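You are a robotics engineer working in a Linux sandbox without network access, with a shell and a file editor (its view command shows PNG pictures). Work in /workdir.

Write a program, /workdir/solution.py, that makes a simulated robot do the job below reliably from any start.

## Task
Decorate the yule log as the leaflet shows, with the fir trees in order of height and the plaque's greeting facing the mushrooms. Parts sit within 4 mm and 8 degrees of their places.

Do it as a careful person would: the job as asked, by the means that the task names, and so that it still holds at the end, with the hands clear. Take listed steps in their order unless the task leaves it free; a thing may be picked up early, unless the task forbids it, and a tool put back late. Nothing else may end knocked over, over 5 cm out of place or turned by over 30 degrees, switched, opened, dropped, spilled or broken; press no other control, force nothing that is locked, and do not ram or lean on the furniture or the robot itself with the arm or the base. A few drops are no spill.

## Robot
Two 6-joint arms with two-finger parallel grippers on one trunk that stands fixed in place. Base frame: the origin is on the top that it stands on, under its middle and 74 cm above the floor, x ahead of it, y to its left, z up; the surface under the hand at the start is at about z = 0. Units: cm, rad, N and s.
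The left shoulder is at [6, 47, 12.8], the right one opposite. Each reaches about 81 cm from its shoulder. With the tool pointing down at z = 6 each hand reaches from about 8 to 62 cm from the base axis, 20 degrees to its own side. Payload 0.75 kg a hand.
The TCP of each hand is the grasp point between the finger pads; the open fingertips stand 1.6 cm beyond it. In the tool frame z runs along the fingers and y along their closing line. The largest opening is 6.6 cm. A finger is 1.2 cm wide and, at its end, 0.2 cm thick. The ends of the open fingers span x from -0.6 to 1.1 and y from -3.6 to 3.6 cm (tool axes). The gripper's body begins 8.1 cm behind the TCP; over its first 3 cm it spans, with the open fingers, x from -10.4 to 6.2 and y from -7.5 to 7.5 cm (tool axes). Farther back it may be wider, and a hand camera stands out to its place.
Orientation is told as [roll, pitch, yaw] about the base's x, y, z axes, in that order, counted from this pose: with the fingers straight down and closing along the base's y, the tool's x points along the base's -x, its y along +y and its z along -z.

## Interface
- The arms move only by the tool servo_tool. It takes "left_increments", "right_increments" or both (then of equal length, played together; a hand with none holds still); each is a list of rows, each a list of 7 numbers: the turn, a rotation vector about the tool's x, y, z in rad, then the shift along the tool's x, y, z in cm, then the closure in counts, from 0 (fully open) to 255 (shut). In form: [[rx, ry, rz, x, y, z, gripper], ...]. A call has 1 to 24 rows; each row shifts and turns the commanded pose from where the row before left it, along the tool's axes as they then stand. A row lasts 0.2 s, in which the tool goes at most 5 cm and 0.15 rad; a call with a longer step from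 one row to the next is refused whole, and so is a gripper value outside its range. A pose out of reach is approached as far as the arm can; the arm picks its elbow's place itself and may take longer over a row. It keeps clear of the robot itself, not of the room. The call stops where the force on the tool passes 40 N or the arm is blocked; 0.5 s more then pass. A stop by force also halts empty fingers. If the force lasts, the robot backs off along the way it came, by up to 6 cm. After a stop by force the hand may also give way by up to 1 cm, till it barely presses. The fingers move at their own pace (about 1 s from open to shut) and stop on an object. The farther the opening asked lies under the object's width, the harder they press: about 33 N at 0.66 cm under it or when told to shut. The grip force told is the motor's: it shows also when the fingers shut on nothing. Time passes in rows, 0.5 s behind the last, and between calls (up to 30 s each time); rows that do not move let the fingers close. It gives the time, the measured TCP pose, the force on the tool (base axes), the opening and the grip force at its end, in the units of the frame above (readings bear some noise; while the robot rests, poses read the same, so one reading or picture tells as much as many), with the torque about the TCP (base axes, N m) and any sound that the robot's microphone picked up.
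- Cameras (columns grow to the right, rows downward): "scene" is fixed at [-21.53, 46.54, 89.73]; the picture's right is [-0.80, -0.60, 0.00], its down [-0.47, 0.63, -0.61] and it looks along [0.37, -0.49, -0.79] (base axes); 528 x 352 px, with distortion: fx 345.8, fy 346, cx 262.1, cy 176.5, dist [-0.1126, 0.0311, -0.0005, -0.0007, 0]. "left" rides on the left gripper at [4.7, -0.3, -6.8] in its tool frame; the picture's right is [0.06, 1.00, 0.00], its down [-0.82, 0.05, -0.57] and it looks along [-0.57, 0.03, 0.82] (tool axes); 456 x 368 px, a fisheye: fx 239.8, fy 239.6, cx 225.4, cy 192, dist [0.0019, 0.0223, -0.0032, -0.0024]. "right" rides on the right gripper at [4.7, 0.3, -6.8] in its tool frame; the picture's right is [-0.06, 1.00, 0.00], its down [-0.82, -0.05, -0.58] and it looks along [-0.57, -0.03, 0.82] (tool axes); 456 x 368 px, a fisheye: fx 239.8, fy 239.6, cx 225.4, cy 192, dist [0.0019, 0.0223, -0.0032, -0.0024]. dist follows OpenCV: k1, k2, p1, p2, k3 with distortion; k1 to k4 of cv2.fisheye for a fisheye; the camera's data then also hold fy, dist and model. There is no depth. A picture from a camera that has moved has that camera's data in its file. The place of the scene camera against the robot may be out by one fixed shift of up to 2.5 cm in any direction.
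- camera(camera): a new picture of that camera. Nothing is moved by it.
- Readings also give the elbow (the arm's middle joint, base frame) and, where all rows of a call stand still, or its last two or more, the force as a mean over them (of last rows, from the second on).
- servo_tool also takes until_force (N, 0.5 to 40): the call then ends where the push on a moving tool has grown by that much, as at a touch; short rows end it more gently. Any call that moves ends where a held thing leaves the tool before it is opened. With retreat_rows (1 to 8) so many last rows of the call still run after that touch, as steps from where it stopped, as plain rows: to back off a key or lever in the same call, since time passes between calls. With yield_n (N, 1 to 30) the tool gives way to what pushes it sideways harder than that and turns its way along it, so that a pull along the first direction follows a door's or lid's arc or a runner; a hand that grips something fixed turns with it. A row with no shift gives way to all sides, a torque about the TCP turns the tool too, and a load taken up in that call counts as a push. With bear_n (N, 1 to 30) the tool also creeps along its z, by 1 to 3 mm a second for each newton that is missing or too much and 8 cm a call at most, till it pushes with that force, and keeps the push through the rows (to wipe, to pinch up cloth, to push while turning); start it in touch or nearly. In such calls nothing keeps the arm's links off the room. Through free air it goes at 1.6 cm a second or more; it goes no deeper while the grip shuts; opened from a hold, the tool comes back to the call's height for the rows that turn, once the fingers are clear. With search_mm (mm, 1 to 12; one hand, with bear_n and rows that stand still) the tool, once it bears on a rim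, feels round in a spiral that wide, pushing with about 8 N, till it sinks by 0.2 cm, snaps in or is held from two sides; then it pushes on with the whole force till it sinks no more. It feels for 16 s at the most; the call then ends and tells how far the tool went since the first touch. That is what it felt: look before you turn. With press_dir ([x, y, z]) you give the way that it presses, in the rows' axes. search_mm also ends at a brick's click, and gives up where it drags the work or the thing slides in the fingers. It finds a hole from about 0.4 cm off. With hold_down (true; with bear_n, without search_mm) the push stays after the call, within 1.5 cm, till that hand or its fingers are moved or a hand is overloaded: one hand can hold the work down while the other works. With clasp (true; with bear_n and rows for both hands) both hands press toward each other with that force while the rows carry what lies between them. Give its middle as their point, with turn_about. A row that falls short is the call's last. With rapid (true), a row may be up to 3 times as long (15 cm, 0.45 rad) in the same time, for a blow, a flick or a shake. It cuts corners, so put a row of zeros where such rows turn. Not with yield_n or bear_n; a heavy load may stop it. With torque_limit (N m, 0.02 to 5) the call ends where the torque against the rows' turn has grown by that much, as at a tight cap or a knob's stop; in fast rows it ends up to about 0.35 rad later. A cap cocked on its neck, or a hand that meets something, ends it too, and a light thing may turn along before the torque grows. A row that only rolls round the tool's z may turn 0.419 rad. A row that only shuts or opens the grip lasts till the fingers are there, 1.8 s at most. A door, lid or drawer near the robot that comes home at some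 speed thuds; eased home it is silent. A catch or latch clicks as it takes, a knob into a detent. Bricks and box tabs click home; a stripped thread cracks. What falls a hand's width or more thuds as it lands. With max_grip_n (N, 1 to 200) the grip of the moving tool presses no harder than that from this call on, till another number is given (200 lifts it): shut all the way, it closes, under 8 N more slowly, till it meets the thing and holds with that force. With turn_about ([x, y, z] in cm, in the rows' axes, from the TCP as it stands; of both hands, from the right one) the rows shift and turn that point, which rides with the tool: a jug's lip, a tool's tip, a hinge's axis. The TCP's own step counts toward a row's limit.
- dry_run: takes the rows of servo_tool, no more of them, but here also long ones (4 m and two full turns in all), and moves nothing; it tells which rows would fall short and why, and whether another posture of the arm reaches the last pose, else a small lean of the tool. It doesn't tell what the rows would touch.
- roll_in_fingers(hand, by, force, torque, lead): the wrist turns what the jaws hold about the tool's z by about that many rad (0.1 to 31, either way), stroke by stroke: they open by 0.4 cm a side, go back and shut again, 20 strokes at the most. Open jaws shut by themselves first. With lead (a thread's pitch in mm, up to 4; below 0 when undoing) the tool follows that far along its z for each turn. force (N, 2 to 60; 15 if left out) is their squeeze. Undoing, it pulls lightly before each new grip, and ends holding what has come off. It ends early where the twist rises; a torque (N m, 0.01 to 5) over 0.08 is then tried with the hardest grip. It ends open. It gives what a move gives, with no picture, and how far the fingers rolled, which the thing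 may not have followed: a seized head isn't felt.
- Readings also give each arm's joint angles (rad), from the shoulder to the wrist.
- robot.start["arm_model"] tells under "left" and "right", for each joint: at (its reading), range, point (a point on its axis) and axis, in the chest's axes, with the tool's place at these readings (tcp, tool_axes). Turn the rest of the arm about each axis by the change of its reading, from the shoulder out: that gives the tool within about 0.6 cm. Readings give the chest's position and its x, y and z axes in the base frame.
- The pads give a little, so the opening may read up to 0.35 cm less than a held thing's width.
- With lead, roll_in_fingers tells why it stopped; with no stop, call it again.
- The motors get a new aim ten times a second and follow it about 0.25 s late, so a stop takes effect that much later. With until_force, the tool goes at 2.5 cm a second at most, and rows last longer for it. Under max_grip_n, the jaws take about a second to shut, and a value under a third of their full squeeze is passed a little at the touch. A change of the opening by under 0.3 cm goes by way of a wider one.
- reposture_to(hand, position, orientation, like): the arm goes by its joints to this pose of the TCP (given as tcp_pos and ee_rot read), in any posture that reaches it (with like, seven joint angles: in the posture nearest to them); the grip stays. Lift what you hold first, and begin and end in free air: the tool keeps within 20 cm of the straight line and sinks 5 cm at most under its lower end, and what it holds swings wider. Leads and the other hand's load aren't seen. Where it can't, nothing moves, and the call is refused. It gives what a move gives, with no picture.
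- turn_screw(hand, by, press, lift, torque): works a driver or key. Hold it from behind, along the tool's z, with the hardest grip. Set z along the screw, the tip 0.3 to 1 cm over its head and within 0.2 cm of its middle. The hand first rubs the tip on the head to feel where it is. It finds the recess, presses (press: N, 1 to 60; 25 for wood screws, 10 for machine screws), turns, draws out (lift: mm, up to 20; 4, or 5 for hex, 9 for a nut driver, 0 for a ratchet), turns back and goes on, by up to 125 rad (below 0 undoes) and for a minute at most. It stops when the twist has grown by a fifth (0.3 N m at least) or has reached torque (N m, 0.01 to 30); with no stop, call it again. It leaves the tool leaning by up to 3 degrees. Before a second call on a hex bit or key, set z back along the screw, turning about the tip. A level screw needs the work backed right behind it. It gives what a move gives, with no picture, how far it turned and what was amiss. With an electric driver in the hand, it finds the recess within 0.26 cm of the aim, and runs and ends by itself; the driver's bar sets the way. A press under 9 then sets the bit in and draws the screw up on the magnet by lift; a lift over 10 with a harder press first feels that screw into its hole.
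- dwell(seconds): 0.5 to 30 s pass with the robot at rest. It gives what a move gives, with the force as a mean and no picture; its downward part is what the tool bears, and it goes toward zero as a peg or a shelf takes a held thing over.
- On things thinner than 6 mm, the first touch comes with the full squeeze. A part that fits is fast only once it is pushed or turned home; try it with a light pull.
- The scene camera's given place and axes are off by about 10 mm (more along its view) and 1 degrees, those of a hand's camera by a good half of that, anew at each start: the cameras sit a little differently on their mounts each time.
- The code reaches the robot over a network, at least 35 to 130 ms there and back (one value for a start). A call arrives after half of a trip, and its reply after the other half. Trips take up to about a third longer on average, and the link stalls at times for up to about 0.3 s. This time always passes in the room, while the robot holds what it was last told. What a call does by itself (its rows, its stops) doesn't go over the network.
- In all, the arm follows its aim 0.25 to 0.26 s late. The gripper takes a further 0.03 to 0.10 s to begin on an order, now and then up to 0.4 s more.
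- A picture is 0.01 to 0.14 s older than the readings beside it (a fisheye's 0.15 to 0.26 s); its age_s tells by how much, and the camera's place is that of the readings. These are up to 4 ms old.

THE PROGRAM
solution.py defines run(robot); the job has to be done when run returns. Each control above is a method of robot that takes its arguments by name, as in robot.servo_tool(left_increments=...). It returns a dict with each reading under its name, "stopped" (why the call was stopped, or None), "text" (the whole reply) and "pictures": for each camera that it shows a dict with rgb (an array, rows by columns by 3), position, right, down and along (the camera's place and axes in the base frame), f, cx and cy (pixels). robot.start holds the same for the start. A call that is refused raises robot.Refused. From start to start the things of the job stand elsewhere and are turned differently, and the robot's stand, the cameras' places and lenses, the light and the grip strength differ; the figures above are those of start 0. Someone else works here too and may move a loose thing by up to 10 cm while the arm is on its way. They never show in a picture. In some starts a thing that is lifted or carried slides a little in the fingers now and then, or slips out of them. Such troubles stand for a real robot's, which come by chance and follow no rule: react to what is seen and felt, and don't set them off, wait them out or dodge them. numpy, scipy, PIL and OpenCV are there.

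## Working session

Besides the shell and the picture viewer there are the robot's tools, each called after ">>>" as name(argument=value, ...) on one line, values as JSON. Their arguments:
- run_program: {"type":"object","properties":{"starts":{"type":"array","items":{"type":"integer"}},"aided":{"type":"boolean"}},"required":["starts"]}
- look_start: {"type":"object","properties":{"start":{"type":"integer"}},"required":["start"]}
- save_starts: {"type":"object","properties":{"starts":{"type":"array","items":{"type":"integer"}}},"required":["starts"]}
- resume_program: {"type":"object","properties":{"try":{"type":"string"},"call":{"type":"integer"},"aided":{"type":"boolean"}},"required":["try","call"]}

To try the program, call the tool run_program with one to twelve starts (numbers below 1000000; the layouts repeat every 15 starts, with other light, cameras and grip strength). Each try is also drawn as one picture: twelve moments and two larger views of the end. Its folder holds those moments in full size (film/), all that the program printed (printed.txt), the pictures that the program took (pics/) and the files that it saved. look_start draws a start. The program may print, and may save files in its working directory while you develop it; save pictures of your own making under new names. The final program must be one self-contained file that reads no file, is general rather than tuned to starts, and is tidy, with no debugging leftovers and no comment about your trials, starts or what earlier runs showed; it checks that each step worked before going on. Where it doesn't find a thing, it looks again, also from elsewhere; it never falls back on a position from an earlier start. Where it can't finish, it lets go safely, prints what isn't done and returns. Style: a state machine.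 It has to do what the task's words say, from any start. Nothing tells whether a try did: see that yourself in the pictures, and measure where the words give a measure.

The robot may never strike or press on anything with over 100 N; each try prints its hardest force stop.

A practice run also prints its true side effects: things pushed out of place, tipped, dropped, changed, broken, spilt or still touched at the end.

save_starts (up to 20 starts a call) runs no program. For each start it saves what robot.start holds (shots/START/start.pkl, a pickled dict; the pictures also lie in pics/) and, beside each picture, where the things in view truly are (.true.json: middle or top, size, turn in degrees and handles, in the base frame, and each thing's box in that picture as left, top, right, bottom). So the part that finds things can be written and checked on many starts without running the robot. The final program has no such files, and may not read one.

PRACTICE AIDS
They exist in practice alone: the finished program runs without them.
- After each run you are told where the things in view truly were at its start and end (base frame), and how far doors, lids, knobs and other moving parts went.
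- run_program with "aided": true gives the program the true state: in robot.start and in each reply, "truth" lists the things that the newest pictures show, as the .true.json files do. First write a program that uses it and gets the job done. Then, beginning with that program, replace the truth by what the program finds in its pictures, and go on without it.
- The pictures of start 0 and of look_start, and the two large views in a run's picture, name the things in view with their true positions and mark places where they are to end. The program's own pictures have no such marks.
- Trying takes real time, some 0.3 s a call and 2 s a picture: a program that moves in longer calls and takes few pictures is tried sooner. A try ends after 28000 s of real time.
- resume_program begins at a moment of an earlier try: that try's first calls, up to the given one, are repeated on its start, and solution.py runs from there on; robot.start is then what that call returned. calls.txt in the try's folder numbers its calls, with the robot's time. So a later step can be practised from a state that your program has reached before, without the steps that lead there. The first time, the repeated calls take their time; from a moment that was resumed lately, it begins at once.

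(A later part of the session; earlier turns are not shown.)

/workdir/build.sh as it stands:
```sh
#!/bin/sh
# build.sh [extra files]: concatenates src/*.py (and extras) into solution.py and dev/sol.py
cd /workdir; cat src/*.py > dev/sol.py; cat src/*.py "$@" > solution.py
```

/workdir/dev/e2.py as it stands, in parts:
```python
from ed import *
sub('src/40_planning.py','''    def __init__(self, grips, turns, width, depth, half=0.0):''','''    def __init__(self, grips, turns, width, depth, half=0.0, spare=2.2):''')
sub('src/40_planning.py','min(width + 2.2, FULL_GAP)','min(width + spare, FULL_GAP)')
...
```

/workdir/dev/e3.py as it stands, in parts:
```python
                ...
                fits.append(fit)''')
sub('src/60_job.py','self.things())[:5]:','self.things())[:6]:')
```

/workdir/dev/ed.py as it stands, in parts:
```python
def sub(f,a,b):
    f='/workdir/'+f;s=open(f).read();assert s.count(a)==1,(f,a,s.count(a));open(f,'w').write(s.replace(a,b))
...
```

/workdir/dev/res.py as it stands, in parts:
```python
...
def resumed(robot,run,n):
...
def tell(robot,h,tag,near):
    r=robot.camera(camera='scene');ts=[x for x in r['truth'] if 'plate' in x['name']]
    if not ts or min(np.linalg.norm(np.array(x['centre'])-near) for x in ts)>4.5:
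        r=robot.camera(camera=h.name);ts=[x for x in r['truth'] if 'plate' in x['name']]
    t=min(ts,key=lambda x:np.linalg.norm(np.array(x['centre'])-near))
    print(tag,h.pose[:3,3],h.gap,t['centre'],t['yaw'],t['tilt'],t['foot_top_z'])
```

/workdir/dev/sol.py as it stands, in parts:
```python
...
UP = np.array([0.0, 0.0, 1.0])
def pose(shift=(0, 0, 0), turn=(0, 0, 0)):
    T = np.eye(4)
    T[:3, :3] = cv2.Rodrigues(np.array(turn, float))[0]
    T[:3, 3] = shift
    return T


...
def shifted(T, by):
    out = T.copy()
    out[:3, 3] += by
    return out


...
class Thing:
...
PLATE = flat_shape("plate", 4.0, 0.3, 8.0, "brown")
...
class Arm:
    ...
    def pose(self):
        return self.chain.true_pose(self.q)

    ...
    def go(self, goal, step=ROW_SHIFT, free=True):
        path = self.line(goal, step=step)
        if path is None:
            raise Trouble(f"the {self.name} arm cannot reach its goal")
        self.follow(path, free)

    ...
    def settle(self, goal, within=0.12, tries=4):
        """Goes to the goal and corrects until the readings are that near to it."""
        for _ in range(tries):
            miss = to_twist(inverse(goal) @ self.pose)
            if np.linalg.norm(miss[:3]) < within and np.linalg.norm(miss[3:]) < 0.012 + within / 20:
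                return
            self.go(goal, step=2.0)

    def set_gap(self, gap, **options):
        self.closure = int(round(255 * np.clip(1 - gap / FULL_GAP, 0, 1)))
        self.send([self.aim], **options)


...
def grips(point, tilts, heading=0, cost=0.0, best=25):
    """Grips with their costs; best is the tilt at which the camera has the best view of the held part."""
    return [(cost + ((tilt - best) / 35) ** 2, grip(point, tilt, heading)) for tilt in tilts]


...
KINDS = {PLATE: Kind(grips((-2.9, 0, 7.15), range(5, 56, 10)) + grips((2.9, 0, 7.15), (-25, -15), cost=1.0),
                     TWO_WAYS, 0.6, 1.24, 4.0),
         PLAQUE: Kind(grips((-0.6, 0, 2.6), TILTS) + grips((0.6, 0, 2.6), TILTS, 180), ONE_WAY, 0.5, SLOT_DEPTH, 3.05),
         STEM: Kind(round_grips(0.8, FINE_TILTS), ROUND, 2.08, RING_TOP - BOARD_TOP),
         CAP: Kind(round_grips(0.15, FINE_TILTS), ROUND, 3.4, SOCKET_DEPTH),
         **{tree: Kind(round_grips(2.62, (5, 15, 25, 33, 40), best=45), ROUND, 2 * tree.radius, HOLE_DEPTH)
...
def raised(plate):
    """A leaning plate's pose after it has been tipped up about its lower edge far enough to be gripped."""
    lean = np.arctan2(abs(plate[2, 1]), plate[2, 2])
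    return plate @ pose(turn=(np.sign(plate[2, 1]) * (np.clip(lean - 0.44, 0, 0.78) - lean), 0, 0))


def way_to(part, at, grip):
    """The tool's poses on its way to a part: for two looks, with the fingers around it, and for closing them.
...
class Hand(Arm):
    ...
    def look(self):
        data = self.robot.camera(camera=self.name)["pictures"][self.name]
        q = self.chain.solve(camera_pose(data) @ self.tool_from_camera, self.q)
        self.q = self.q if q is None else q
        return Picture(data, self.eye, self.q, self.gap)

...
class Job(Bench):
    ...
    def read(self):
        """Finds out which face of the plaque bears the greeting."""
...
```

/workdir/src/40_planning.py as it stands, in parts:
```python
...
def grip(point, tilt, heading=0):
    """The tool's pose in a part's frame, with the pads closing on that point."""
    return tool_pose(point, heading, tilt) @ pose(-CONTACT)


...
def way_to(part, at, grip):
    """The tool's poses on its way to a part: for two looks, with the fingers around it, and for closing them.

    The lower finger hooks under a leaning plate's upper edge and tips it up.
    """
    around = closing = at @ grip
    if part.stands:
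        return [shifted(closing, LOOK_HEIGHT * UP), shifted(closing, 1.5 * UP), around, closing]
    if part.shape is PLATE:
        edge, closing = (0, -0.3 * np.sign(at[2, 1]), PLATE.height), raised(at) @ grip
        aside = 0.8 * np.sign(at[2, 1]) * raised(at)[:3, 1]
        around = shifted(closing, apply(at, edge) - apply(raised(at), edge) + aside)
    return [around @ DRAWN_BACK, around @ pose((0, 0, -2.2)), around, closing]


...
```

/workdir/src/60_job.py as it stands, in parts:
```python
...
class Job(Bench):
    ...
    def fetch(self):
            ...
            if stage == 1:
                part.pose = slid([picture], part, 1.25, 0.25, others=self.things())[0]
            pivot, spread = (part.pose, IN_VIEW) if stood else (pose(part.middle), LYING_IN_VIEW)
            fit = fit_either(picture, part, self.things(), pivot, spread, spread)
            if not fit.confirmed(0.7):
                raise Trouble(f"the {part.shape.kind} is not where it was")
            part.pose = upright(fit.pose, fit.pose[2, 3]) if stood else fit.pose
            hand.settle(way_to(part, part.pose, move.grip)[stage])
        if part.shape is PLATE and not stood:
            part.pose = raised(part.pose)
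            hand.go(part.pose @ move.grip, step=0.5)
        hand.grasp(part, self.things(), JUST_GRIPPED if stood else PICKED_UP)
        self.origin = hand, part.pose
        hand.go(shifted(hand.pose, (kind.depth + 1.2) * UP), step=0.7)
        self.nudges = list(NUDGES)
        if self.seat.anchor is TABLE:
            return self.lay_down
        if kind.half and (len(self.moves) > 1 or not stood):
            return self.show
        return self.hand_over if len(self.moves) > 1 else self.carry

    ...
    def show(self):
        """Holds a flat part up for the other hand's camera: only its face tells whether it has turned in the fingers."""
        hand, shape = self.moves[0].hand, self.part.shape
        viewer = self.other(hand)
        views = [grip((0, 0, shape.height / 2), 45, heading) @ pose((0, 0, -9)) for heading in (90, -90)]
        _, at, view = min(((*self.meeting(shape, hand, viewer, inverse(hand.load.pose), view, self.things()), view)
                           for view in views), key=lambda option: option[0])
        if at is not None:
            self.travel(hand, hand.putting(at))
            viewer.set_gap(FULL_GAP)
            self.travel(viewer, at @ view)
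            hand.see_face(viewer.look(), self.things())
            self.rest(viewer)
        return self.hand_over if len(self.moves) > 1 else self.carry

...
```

```bash
cd /workdir && sed -n 161,240p runs/028_start4/trace.txt | grep -v "^  move" | cut -c1-190 | head -64
```

```text
PLAN [18.88 33.11  4.6 ] lean 0 [('left', np.float64(0.3), 25)] left end plate [19.79 10.36  0.8 ]
== fetch left end plate cpu 32 t 270.8
  pic 35 left tcp [21.93 33.47 13.41] gap 2.8 believed [18.88 33.11  4.6 ] truth plate [18.9, 30.5, 4.6] yaw -88.0 tilt 5
    fit plate 12/98 mm [-0.98  0.9  -0.96] deg [-0.    0.01 -0.04]
    fit plate 56/97 mm [-0.56  0.73 -1.74] deg [-0.06 -0.05 -0.83]
    fit plate 28/114 mm [0.53 8.28 1.64] deg [-0.07 -0.02 -0.16]
    fit plate 89/124 mm [-2.32  1.44  5.58] deg [-0.04  0.13  0.67]
    fit plate 14/97 mm [-0.27  0.02 -0.29] deg [-0.05  0.01  0.02]
## TROUBLE fetch left end plate the plate is not where it was
== recover left end plate cpu 32 t 284.5
== choose left end plate cpu 32 t 299.6
== search left end plate cpu 32 t 299.6
  pic 36 left tcp [16.9  31.29 18.93] gap 6.6
  pic 37 left tcp [21.49 32.28 19.  ] gap 6.6
  pic 38 left tcp [18.51 35.76 19.05] gap 6.6
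    fit rack 78/85 mm [-2.64  0.05 -0.24] deg [-0.05  0.03 -1.67]
    fit rack 90/107 mm [-0.62  1.6  -0.52] deg [-0.04 -0.07  0.06]
    fit plate 46/96 mm [ 2.48 -3.15  0.41] deg [0.04 0.04 1.25]
    fit plate 52/69 mm [ 2.48 -6.57 -0.51] deg [0.1  0.03 0.55]
    fit plate 37/80 mm [-1.81 -5.07 -0.26] deg [ 0.06 -0.01  0.24]
== choose left end plate cpu 35 t 325.7
PLAN [19.44 30.2   4.6 ] lean 0 [('left', np.float64(0.2), 25)] left end plate [19.79 10.36  0.8 ]
== fetch left end plate cpu 35 t 325.7
  pic 39 left tcp [16.38 29.85 13.65] gap 2.83 believed [19.44 30.2   4.6 ] truth plate [18.9, 30.5, 4.6] yaw -88.0 tilt 5
    fit plate 58/81 mm [ 2.03 -0.93 -0.96] deg [ 0.1   0.03 -0.13]
    fit plate 59/80 mm [ 2.04 -1.14 -0.97] deg [0.06 0.03 0.06]
    fit plate 59/82 mm [ 2.02 -0.96 -0.95] deg [ 0.1   0.03 -0.17]
    fit plate 61/80 mm [ 2.05 -1.   -0.97] deg [ 0.08  0.03 -0.04]
    fit plate 59/80 mm [-0.    0.71 -0.03] deg [ 0.6   0.02 -0.1 ]
  pic 40 left tcp [16.59 30.29 10.23] gap 2.83 believed [19.65 30.36  4.5 ] truth plate [18.9, 30.5, 4.6] yaw -88.0 tilt 5
    fit plate 71/116 mm [ 0.15 -0.33  1.36] deg [ 0.02 -0.11 -0.41]
    fit plate 72/107 mm [-0.05 -0.35  1.47] deg [ 0.05 -0.06 -0.89]
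    fit plate 73/116 mm [ 0.14 -0.34  1.37] deg [ 0.03 -0.1  -0.45]
    fit plate 78/116 mm [ 0.1  -0.18  1.39] deg [ 0.14 -0.09 -0.81]
    fit plate 69/116 mm [ 0.15  0.24 -0.05] deg [ 0.27 -0.07  0.01]
## TROUBLE fetch left end plate the plate is not where it was
== recover left end plate cpu 36 t 343.1
== choose left end plate cpu 36 t 356.9
== search left end plate cpu 36 t 356.9
  pic 41 left tcp [19.08 27.57 19.09] gap 6.59
  pic 42 left tcp [21.92 31.03 18.85] gap 6.59
  pic 43 left tcp [17.42 31.93 18.87] gap 6.59
    fit rack 5/55 mm [ 1.33  0.01 -0.03] deg [0.   0.   0.77]
    fit rack 88/106 mm [-1.2  -0.77 -0.34] deg [-0.04 -0.05  0.68]
    fit rack 89/110 mm [-1.98 -0.09 -0.54] deg [ 0.02 -0.   -0.86]
    fit plate 43/79 mm [ 1.25 -5.65  0.28] deg [0.09 0.04 0.14]
    fit plate 54/67 mm [ 1.88 -4.54  0.22] deg [ 0.1  -0.02  0.3 ]
    fit plate 55/69 mm [ 1.76 -4.15 -0.72] deg [ 0.06  0.01 -0.2 ]
== choose left end plate cpu 38 t 383.9
PLAN [19.41 30.37  4.6 ] lean 0 [('left', np.float64(1.0), 5)] left end plate [19.79 10.36  0.8 ]
== fetch left end plate cpu 38 t 383.9
  pic 44 left tcp [21.98 30.46 13.51] gap 2.79 believed [19.41 30.37  4.6 ] truth plate [18.9, 30.5, 4.6] yaw -88.0 tilt 5
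    fit plate 68/76 mm [-5.28  1.38 -1.09] deg [-0.08 -0.01  0.02]
    fit plate 71/76 mm [-5.18  1.89 -1.34] deg [ 0.07 -0.02  0.69]
    fit plate 68/76 mm [-5.28  1.35 -1.1 ] deg [-0.08 -0.01 -0.03]
    fit plate 72/76 mm [-5.18  1.89 -1.33] deg [ 0.07 -0.01  0.68]
    fit plate 65/76 mm [-0.01 -0.46 -0.  ] deg [-0.24 -0.   -0.25]
```

```bash
cd /workdir && cat src/35_finding.py
```

```text
# ---------------------------------------------------------------- finding things

TABLE_AREA = np.array([[-4.5, -56.0], [44.0, 56.0]])


def on_table(points):
    return np.all((points[..., :2] > TABLE_AREA[0]) & (points[..., :2] < TABLE_AREA[1]), axis=-1)


def upright(T, height=0.0):
    return flat_pose(T[0, 3], T[1, 3], yaw_of(T), height)


def search_log(picture, others=()):
    """The log's pose from one picture, with nothing known of its place."""
    gold = [points for points in blobs(picture, "gold", BOARD_TOP) if len(points) > 250 and on_table(points).all()]
    if not gold:
        return None
    guess = Thing(LOG, flat_pose(*np.median(np.vstack(gold[:2]), axis=0)[:2] + (3, 0)))
    guess.pose, _ = slid([picture], guess, 12, 0.8, np.radians(np.arange(-24, 25, 4)), others)
    return refit_log(picture, guess.pose, 1.5, others)


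def refit_log(picture, near, reach, others=()):
    """The log's fit with all six freedoms, as seen by a camera that may be some degrees out."""
    guess = Thing(LOG, near)
    guess.pose, _ = slid([picture], guess, reach, 0.3, np.radians(np.arange(-8, 9, 2)), others)
    fit = Fit(picture, guess, (2, 2, 1.5, 0.06, 0.06, 0.06), (10, 8, 6, 4, 3, 2, 2), others)
    return fit if fit.holds(80, 0.6) else None


def calibrate(sightings):
    """Finds the arms' joint offsets and sags, and the log's pose, from (picture, fit) pairs of the log."""
    chains = list({picture.eye.name: picture.eye.chain for picture, _ in sightings}.values())
    unexplained = np.diag(np.square([0.07, 0.07, 0.07, 0.003, 0.003, 0.003]))
    views = []
    for picture, fit in sightings:
        doubt = np.linalg.inv(fit.information + np.eye(6)) + unexplained
        views.append((picture, fit.from_camera, np.linalg.cholesky(np.linalg.inv(doubt)).T))
    spread = np.tile([0.035] * 6 + [0.015] * 3, len(chains))

    def misses(v):
        out = [v[3:] / spread]
        for picture, seen, weight in views:
            k = 3 + 9 * chains.index(picture.eye.chain)
            tool = picture.eye.chain.true_pose(picture.q, v[k:k + 9])
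            out.append(weight @ to_twist(inverse(tool @ picture.eye.mount @ seen) @ flat_pose(*v[:3])))
        return np.concatenate(out)

    first = sightings[0][1].pose
    best = least_squares(misses, np.r_[first[0, 3], first[1, 3], yaw_of(first), 0 * spread], loss="soft_l1", f_scale=2.0)
    for k, chain in enumerate(chains):
        chain.calibration = best.x[3 + 9 * k:12 + 9 * k]
    return flat_pose(*best.x[:3])


def sight_log(pictures):
    """(picture, fit) pairs for those pictures of one camera that show the log; each one improves the calibration."""
    first = next(((picture, fit) for picture in pictures if (fit := search_log(picture))), None)
    sightings = [first] if first else []
    for picture in pictures:
        if sightings and picture is not first[0]:
            near = calibrate(sightings)
            picture.refresh()
            if fit := refit_log(picture, near, 3.0):
                sightings.append((picture, fit))
    return sightings


def refit(picture, thing, others, reach=0.0, spread=ON_TABLE, turns=(0.0,)):
    """The fit of a thing that rests about where it is thought to be."""
    near = slid([picture], thing, reach, 0.25, turns, others)[0] if reach else thing.pose
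    return Fit(picture, Thing(thing.shape, near), spread, (6, 4, 3, 2), others)


def find_leaflet(pictures, log):
    """The leaflet stands behind the log; its foot and sides are searched for there."""
    guess = Thing(LEAFLET, log.pose @ pose((14, 0, 0)))
    for reach, step, turns in ((14, 1.0, np.arange(-12, 13, 3)), (4, 0.5, (-2, 0, 2)), (0.8, 0.2, (-1, 0, 1))):
        guess.pose, score = slid(pictures, guess, reach, step, np.radians(turns), [log])
    return guess if score > 0.12 else None


def find_mast(pictures):
    """The calibrated frame may be shifted a little against the robot's own, so the mast is found by its foot."""
    mast = Thing(MAST)
    pictures = [picture for picture in pictures if picture.sees(np.array([[4.0, 0, 4.4]]))[0]]
    for reaches in ((12, 8, 5, 3, 2), (6, 4, 3, 2)):
        fits = [Fit(picture, mast, (1.5, 0.5, 0.05, 0.002, 0.002, 0.002), reaches) for picture in pictures]
        if places := [fit.pose[:2, 3] for fit in fits if fit.holds(10, 0.7)]:
            mast.pose = flat_pose(*np.median(places, axis=0))
    return mast.pose


def free_of(point, things, margin=0.0):
    return bool(on_table(point)) and all(thing.distance(point) > margin for thing in things)


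def find_holder(pictures, shape, others):
    """The rack or the block, by its colour and outline; it may be turned end for end."""
    best = None
    for picture in pictures:
        for points in blobs(picture, shape.colour, shape.height)[:6]:
            points = points[on_table(points)][::3]
            for other in others:
                points = points[other.distance(points) > 0.5]
            if len(points) < 150:
                continue
            centre, sides, angle = cv2.minAreaRect(points[:, :2].astype(np.float32))
            if not (12 < max(sides) < 25 and 4.5 < min(sides) < 14):
                continue
            guess = Thing(shape, flat_pose(*centre, np.radians(angle + 90 * (sides[0] > sides[1]))))
            guess.pose, _ = slid([picture], guess, 2.4, 0.4, np.radians([-8, -4, 0, 4, 8]), others)
            fit = refit(picture, guess, others)
            if fit.holds(40, 0.45) and (best is None or fit.matched * fit.share > best.matched * best.share):
                best = fit
    return None if best is None else Thing(shape, upright(best.pose))


def find_in_holder(pictures, holder, shapes, pitch, floor, others):
    """Which of the shapes stands in which of a holder's three places, and just where."""
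    places = [holder.pose @ pose((0, k * pitch, floor)) for k in (-1, 0, 1)]
    near = sorted(pictures, key=lambda p: -p.sees(np.array([T[:3, 3] for T in places]), others).sum()
                  + np.linalg.norm(p.pose[:3, 3] - holder.middle) / 100)[:3]

    def arranged(order):
        return [Thing(shape, T) for shape, T in zip(order, places) if shape]

    def suits(things):
        return sum(slid([p], thing, 0.4, 0.2, others=[holder, *others, *(t for t in things if t is not thing)])[1]
                   for thing in things for p in near)

    things = max(map(arranged, set(itertools.permutations([*shapes, None, None, None][:3]))), key=suits)
    found = []
    for thing in things:
        rest = [holder, *others, *(t for t in things if t is not thing)]
        fit = max((refit(p, thing, rest, spread=(0.4, 0.25, 0.1, 0.004, 0.004, 0.02)) for p in near),
                  key=lambda f: f.matched * f.share)
        if fit.holds(10, 0.5):
            found.append(Thing(thing.shape, upright(fit.pose, floor)))
    return found


def find_standing(pictures, shape, others):
    """All things of a round shape that stand on the table."""
    fits = []
    for picture in pictures:
        for points in blobs(picture, shape.colour, shape.height / 2):
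            middle = np.median(points, axis=0)
            size = np.percentile(np.linalg.norm(points - middle, axis=1), 90)
            if not (0.5 * shape.radius < size < 2.2 * shape.radius and free_of(middle, others, 0.5)
                    and np.linalg.norm(middle - picture.pose[:3, 3]) < 50 and picture.sees(middle[None], others)[0]):
                continue
            fit = refit(picture, Thing(shape, flat_pose(*middle[:2])), others, reach=0.75)
            if fit.holds(10, 0.7) and free_of(fit.pose[:3, 3] + 0.4 * UP, others, 0.3):
                fits.append(fit)
    found = []
    for fit in sorted(fits, key=lambda f: -f.matched * f.share):
        if all(np.linalg.norm(fit.pose[:2, 3] - thing.pose[:2, 3]) > 1.8 * shape.radius for thing in found):
            found.append(Thing(shape, upright(fit.pose)))
    return found


def lettering(picture, plaque, side, others):
    """The area of one face of the plaque in the picture, and how much dark writing shows on it."""
    fit = refit(picture, plaque, others, 1.25)
    plaque = Thing(PLAQUE, fit.pose)
    face = apply(plaque.pose, [(x, side * 0.26, z) for x in np.linspace(-2.2, 2.2, 40) for z in np.linspace(1.7, 3.5, 16)])
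    if not (fit.holds() and picture.sees(face[::13], [plaque, *others]).all()):
        return 0.0, 0.0
    pixels = picture.project(face)
    light = sample(picture.rgb[..., 1], pixels[None])[0].reshape(40, 16)
    return cv2.contourArea(cv2.convexHull(pixels.astype(np.float32))), float(np.std(light / np.median(light, axis=0)))


def greeting_side(pictures, plaque, others):
    """Towards which of its own y directions the plaque's greeting faces (-1 or 1), or None if that doesn't show."""
    writing = {}
    for side in (-1, 1):
        area, contrast = max((lettering(picture, plaque, side, others) for picture in pictures
                              if side * apply(inverse(plaque.pose), picture.pose[:3, 3])[1] > 1), default=(0, 0))
        if area > 300:
            writing[side] = contrast
    if len(writing) == 1:
        writing[-next(iter(writing))] = 0.065
    if not writing or max(writing.values()) < 1.3 * min(writing.values()):
        return None
    return max(writing, key=writing.get)
```

```bash
cd /workdir && cat > dev/exp12.py <<'EOF'
def run(robot):
    D,P,job,things=resumed(robot,'028_start5',28);h=job.hands[0]
    part=Thing(PLATE,P['fits'][-1][1]);g=KINDS[PLATE].grips[1][1]
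    at=part.pose
    around,closing=way_to(part,part.pose,g)[2:]
    around=around@pose((0,0,-BACK))
    h.settle(around);tell(robot,h,'around',part.middle)
    h.set_gap(0);tell(robot,h,'shut',part.middle)
    for s in np.arange(1,4)/3:
        h.go(shifted(around,s*(closing[:3,3]-around[:3,3])),step=.5,free=False);tell(robot,h,round(s,2),part.middle)
    print('planned',Thing(PLATE,raised(at)).middle,'was',part.middle)
    h.go(shifted(h.pose,2.5*UP),step=.7);tell(robot,h,'lift',part.middle+3*UP)
    h.look()
BACK=0
EOF
./build.sh dev/res.py dev/exp12.py
```

```text
(no output)
```

>>> resume_program(try="028_start5", call=87, aided=true)

```text
start 5: the program ran to its end; ended at 227 s after 16 calls; force stops 0; side effects: yl end0 is still touched; picture: runs/032_start5/film.png
truly, at the start (base frame, cm): chocolate end plate middle [16.5, 32.6, 4.6], turned -79.0 degrees; chocolate end plate middle [17.6, 27.2, 4.6], turned -79.0 degrees; greeting plaque middle [18.6, 21.8, 2.7], turned 11.0 degrees; tall fir tree middle [25.0, -34.8, 4.8], turned 68.0 degrees; medium fir tree middle [22.6, -40.9, 4.3], turned 68.0 degrees; small fir tree middle [27.5, -28.7, 3.9], turned 68.0 degrees; mushroom stem middle [2.0, 29.9, 1.7], turned 93.0 degrees; mushroom cap middle [14.7, -22.5, 0.9], turned 128.0 degrees; mushroom stem middle [2.8, 25.3, 1.7], turned 99.0 degrees; mushroom cap middle [7.0, -32.2, 0.9], turned 87.0 degrees; mushroom stem middle [4.0, 17.6, 1.7], turned 94.0 degrees; mushroom cap middle [14.2, -35.0, 0.9], turned 99.0 degrees; yule log leaflet middle [34.6, -1.6, 14.5], turned -89.0 degrees; yule log middle [16.5, -2.2, 3.8], turned -90.0 degrees; tree block middle [25.0, -34.8, 1.5], turned -112.0 degrees; chocolate rack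 middle [17.6, 27.2, 0.9], turned -79.0 degrees
truly, at the end (base frame, cm): chocolate end plate middle [16.9, 31.7, 7.3], turned 13.0 degrees; chocolate end plate middle [16.9, 26.9, 4.6], turned -79.0 degrees; greeting plaque middle [18.1, 21.6, 2.7], turned 11.0 degrees; tall fir tree middle [25.0, -34.8, 4.8], turned 68.0 degrees; medium fir tree middle [22.6, -40.9, 4.3], turned 68.0 degrees; small fir tree middle [27.5, -28.7, 3.9], turned 68.0 degrees; mushroom stem middle [2.0, 29.9, 1.7], turned 93.0 degrees; mushroom cap middle [14.7, -22.5, 0.9], turned 128.0 degrees; mushroom stem middle [2.8, 25.3, 1.7], turned 99.0 degrees; mushroom cap middle [7.0, -32.2, 0.9], turned 87.0 degrees; mushroom stem middle [4.0, 17.6, 1.7], turned 94.0 degrees; mushroom cap middle [14.2, -35.0, 0.9], turned 99.0 degrees; chocolate rack middle [17.4, 27.1, 0.9], turned -79.0 degrees; tree block middle [25.0, -34.8, 1.5], turned -112.0 degrees; yule log middle [16.5, -2.2, 3.8], turned -90.0 degrees; yule log leaflet middle [34.6, -1.6, 14.5], turned -89.0 degrees
around [20.59 34.83  3.14] 2.72 [18.0, 31.7, 2.1] -140.0 90 [1.8, 2.4]
shut [20.57 34.83  3.2 ] 1.72 [17.7, 31.7, 2.4] -57.0 85 [1.6, 3.1]
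0.33 [19.99 34.82  4.92] 1.13 [17.1, 31.6, 3.3] -3.0 86 [1.6, 5.0]
0.67 [19.42 34.81  6.46] 0.77 [16.7, 31.5, 4.1] 6.0 86 [1.6, 6.5]
1.0 [19.05 34.8   8.03] 0.49 [16.9, 31.7, 4.9] 13.0 89 [1.8, 8.0]
planned [16.68 31.25  5.05] was [17.84 31.51  2.25]
lift [19.01 34.85 10.48] 0.49 [16.9, 31.7, 7.3] 13.0 89 [4.2, 10.4]
```

```bash
cd /workdir; sed -i 's/^BACK=0/BACK=0.65/' dev/exp12.py && ./build.sh dev/res.py dev/exp12.py
```

```text
(no output)
```

>>> resume_program(try="028_start5", call=87, aided=true)

```text
start 5: the program ran to its end; ended at 227 s after 16 calls; force stops 0; side effects: none; picture: runs/033_start5/film.png
truly, at the start (base frame, cm): chocolate end plate middle [16.5, 32.6, 4.6], turned -79.0 degrees; chocolate end plate middle [17.6, 27.2, 4.6], turned -79.0 degrees; greeting plaque middle [18.6, 21.8, 2.7], turned 11.0 degrees; tall fir tree middle [25.0, -34.8, 4.8], turned 68.0 degrees; medium fir tree middle [22.6, -40.9, 4.3], turned 68.0 degrees; small fir tree middle [27.5, -28.7, 3.9], turned 68.0 degrees; mushroom stem middle [2.0, 29.9, 1.7], turned 93.0 degrees; mushroom cap middle [14.7, -22.5, 0.9], turned 128.0 degrees; mushroom stem middle [2.8, 25.3, 1.7], turned 99.0 degrees; mushroom cap middle [7.0, -32.2, 0.9], turned 87.0 degrees; mushroom stem middle [4.0, 17.6, 1.7], turned 94.0 degrees; mushroom cap middle [14.2, -35.0, 0.9], turned 99.0 degrees; yule log leaflet middle [34.6, -1.6, 14.5], turned -89.0 degrees; yule log middle [16.5, -2.2, 3.8], turned -90.0 degrees; tree block middle [25.0, -34.8, 1.5], turned -112.0 degrees; chocolate rack middle [17.6, 27.2, 0.9], turned -79.0 degrees
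truly, at the end (base frame, cm): chocolate end plate middle [15.7, 32.3, 2.1], turned 81.0 degrees; chocolate end plate middle [17.6, 27.2, 4.6], turned -79.0 degrees; greeting plaque middle [18.6, 21.8, 2.7], turned 11.0 degrees; tall fir tree middle [25.0, -34.8, 4.8], turned 68.0 degrees; medium fir tree middle [22.6, -40.9, 4.3], turned 68.0 degrees; small fir tree middle [27.5, -28.7, 3.9], turned 68.0 degrees; mushroom stem middle [2.0, 29.9, 1.7], turned 93.0 degrees; mushroom cap middle [14.7, -22.5, 0.9], turned 128.0 degrees; mushroom stem middle [2.8, 25.3, 1.7], turned 99.0 degrees; mushroom cap middle [7.0, -32.2, 0.9], turned 87.0 degrees; mushroom stem middle [4.0, 17.6, 1.7], turned 94.0 degrees; mushroom cap middle [14.2, -35.0, 0.9], turned 99.0 degrees; chocolate rack middle [17.6, 27.2, 0.9], turned -79.0 degrees; tree block middle [25.0, -34.8, 1.5], turned -112.0 degrees; yule log middle [16.5, -2.2, 3.8], turned -90.0 degrees; yule log leaflet middle [34.6, -1.6, 14.5], turned -89.0 degrees
around [20.93 35.17  3.49] 2.8 [18.0, 31.7, 2.1] -118.0 90 [1.8, 2.4]
shut [20.93 35.15  3.51] 0.01 [15.7, 32.4, 2.2] -79.0 82 [1.3, 3.2]
0.33 [20.29 35.1   5.04] 0.01 [15.7, 32.3, 2.1] 81.0 90 [1.8, 2.4]
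0.67 [19.62 34.93  6.61] 0.01 [15.7, 32.3, 2.1] 81.0 90 [1.8, 2.4]
1.0 [18.96 34.76  8.15] 0.01 [15.7, 32.3, 2.1] 81.0 90 [1.8, 2.4]
planned [16.68 31.25  5.05] was [17.84 31.51  2.25]
lift [18.84 34.8  10.7 ] 0.01 [15.7, 32.3, 2.1] 81.0 90 [1.8, 2.4]
```

```bash
cd /workdir && python - <<'EOF'
s=open('dev/exp12.py').read()
s=s.replace("    h.set_gap(0);tell","    h.go(shifted(around,.4*(closing[:3,3]-around[:3,3])),step=.5,free=False);tell(robot,h,'part',part.middle)\n    h.set_gap(0);tell").replace("np.arange(1,4)/3","(1,)")
open('dev/exp12.py','w').write(s)
EOF
./build.sh dev/res.py dev/exp12.py
```

```text
(no output)
```

>>> resume_program(try="028_start5", call=87, aided=true)

```text
start 5: the program ran to its end; ended at 225 s after 14 calls; force stops 0; side effects: none; picture: runs/034_start5/film.png
truly, at the start (base frame, cm): chocolate end plate middle [16.5, 32.6, 4.6], turned -79.0 degrees; chocolate end plate middle [17.6, 27.2, 4.6], turned -79.0 degrees; greeting plaque middle [18.6, 21.8, 2.7], turned 11.0 degrees; tall fir tree middle [25.0, -34.8, 4.8], turned 68.0 degrees; medium fir tree middle [22.6, -40.9, 4.3], turned 68.0 degrees; small fir tree middle [27.5, -28.7, 3.9], turned 68.0 degrees; mushroom stem middle [2.0, 29.9, 1.7], turned 93.0 degrees; mushroom cap middle [14.7, -22.5, 0.9], turned 128.0 degrees; mushroom stem middle [2.8, 25.3, 1.7], turned 99.0 degrees; mushroom cap middle [7.0, -32.2, 0.9], turned 87.0 degrees; mushroom stem middle [4.0, 17.6, 1.7], turned 94.0 degrees; mushroom cap middle [14.2, -35.0, 0.9], turned 99.0 degrees; yule log leaflet middle [34.6, -1.6, 14.5], turned -89.0 degrees; yule log middle [16.5, -2.2, 3.8], turned -90.0 degrees; tree block middle [25.0, -34.8, 1.5], turned -112.0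 degrees; chocolate rack middle [17.6, 27.2, 0.9], turned -79.0 degrees
truly, at the end (base frame, cm): chocolate end plate middle [16.9, 31.6, 2.1], turned -82.0 degrees; chocolate end plate middle [17.6, 27.2, 4.6], turned -79.0 degrees; greeting plaque middle [18.6, 21.8, 2.7], turned 11.0 degrees; tall fir tree middle [25.0, -34.8, 4.8], turned 68.0 degrees; medium fir tree middle [22.6, -40.9, 4.3], turned 68.0 degrees; small fir tree middle [27.5, -28.7, 3.9], turned 68.0 degrees; mushroom stem middle [2.0, 29.9, 1.7], turned 93.0 degrees; mushroom cap middle [14.7, -22.5, 0.9], turned 128.0 degrees; mushroom stem middle [2.8, 25.3, 1.7], turned 99.0 degrees; mushroom cap middle [7.0, -32.2, 0.9], turned 87.0 degrees; mushroom stem middle [4.0, 17.6, 1.7], turned 94.0 degrees; mushroom cap middle [14.2, -35.0, 0.9], turned 99.0 degrees; chocolate rack middle [17.6, 27.2, 0.9], turned -79.0 degrees; tree block middle [25.0, -34.8, 1.5], turned -112.0 degrees; yule log middle [16.5, -2.2, 3.8], turned -90.0 degrees; yule log leaflet middle [34.6, -1.6, 14.5], turned -89.0 degrees
around [20.93 35.17  3.49] 2.8 [18.0, 31.7, 2.1] -118.0 90 [1.8, 2.4]
part [20.17 35.    5.36] 2.8 [16.9, 31.6, 2.1] -82.0 90 [1.8, 2.4]
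shut [20.18 34.99  5.36] 0.0 [16.9, 31.6, 2.1] -82.0 90 [1.8, 2.4]
1 [18.99 34.73  8.13] 0.0 [16.9, 31.6, 2.1] -82.0 90 [1.8, 2.4]
planned [16.68 31.25  5.05] was [17.84 31.51  2.25]
lift [18.95 34.78 10.69] 0.0 [16.9, 31.6, 2.1] -82.0 90 [1.8, 2.4]
```

```bash
cd /workdir/dev && python - <<'EOF'
from ed import *
sub('src/60_job.py','''        if part.shape is PLATE and not stood:
            part.pose = raised(part.pose)
            hand.go(part.pose @ move.grip, step=0.5)
''','''        if part.shape is PLATE and not stood:
            hand.set_gap(0)
            part.pose = raised(part.pose)
            hand.go(part.pose @ move.grip, step=0.5, free=False)
''')
sub('src/60_job.py','@ pose((0, 0, -9)) for heading','@ pose((0, 0, -13)) for heading')
sub('src/40_planning.py','''    """The tool's poses on its way to a part: for two looks, with the fingers around it, and for closing them.

    The lower finger hooks under a leaning plate's upper edge and tips it up.
    """''','''    """The tool's poses on its way to a part: for two looks, with the fingers around it, and with it in their grip.

    A leaning plate is pinched by its upper edge and then tipped up until it lies flush between the pads.
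    """''')
EOF
cd .. && ./build.sh dev/trace.py dev/drop.py
```

```text
(no output)
```

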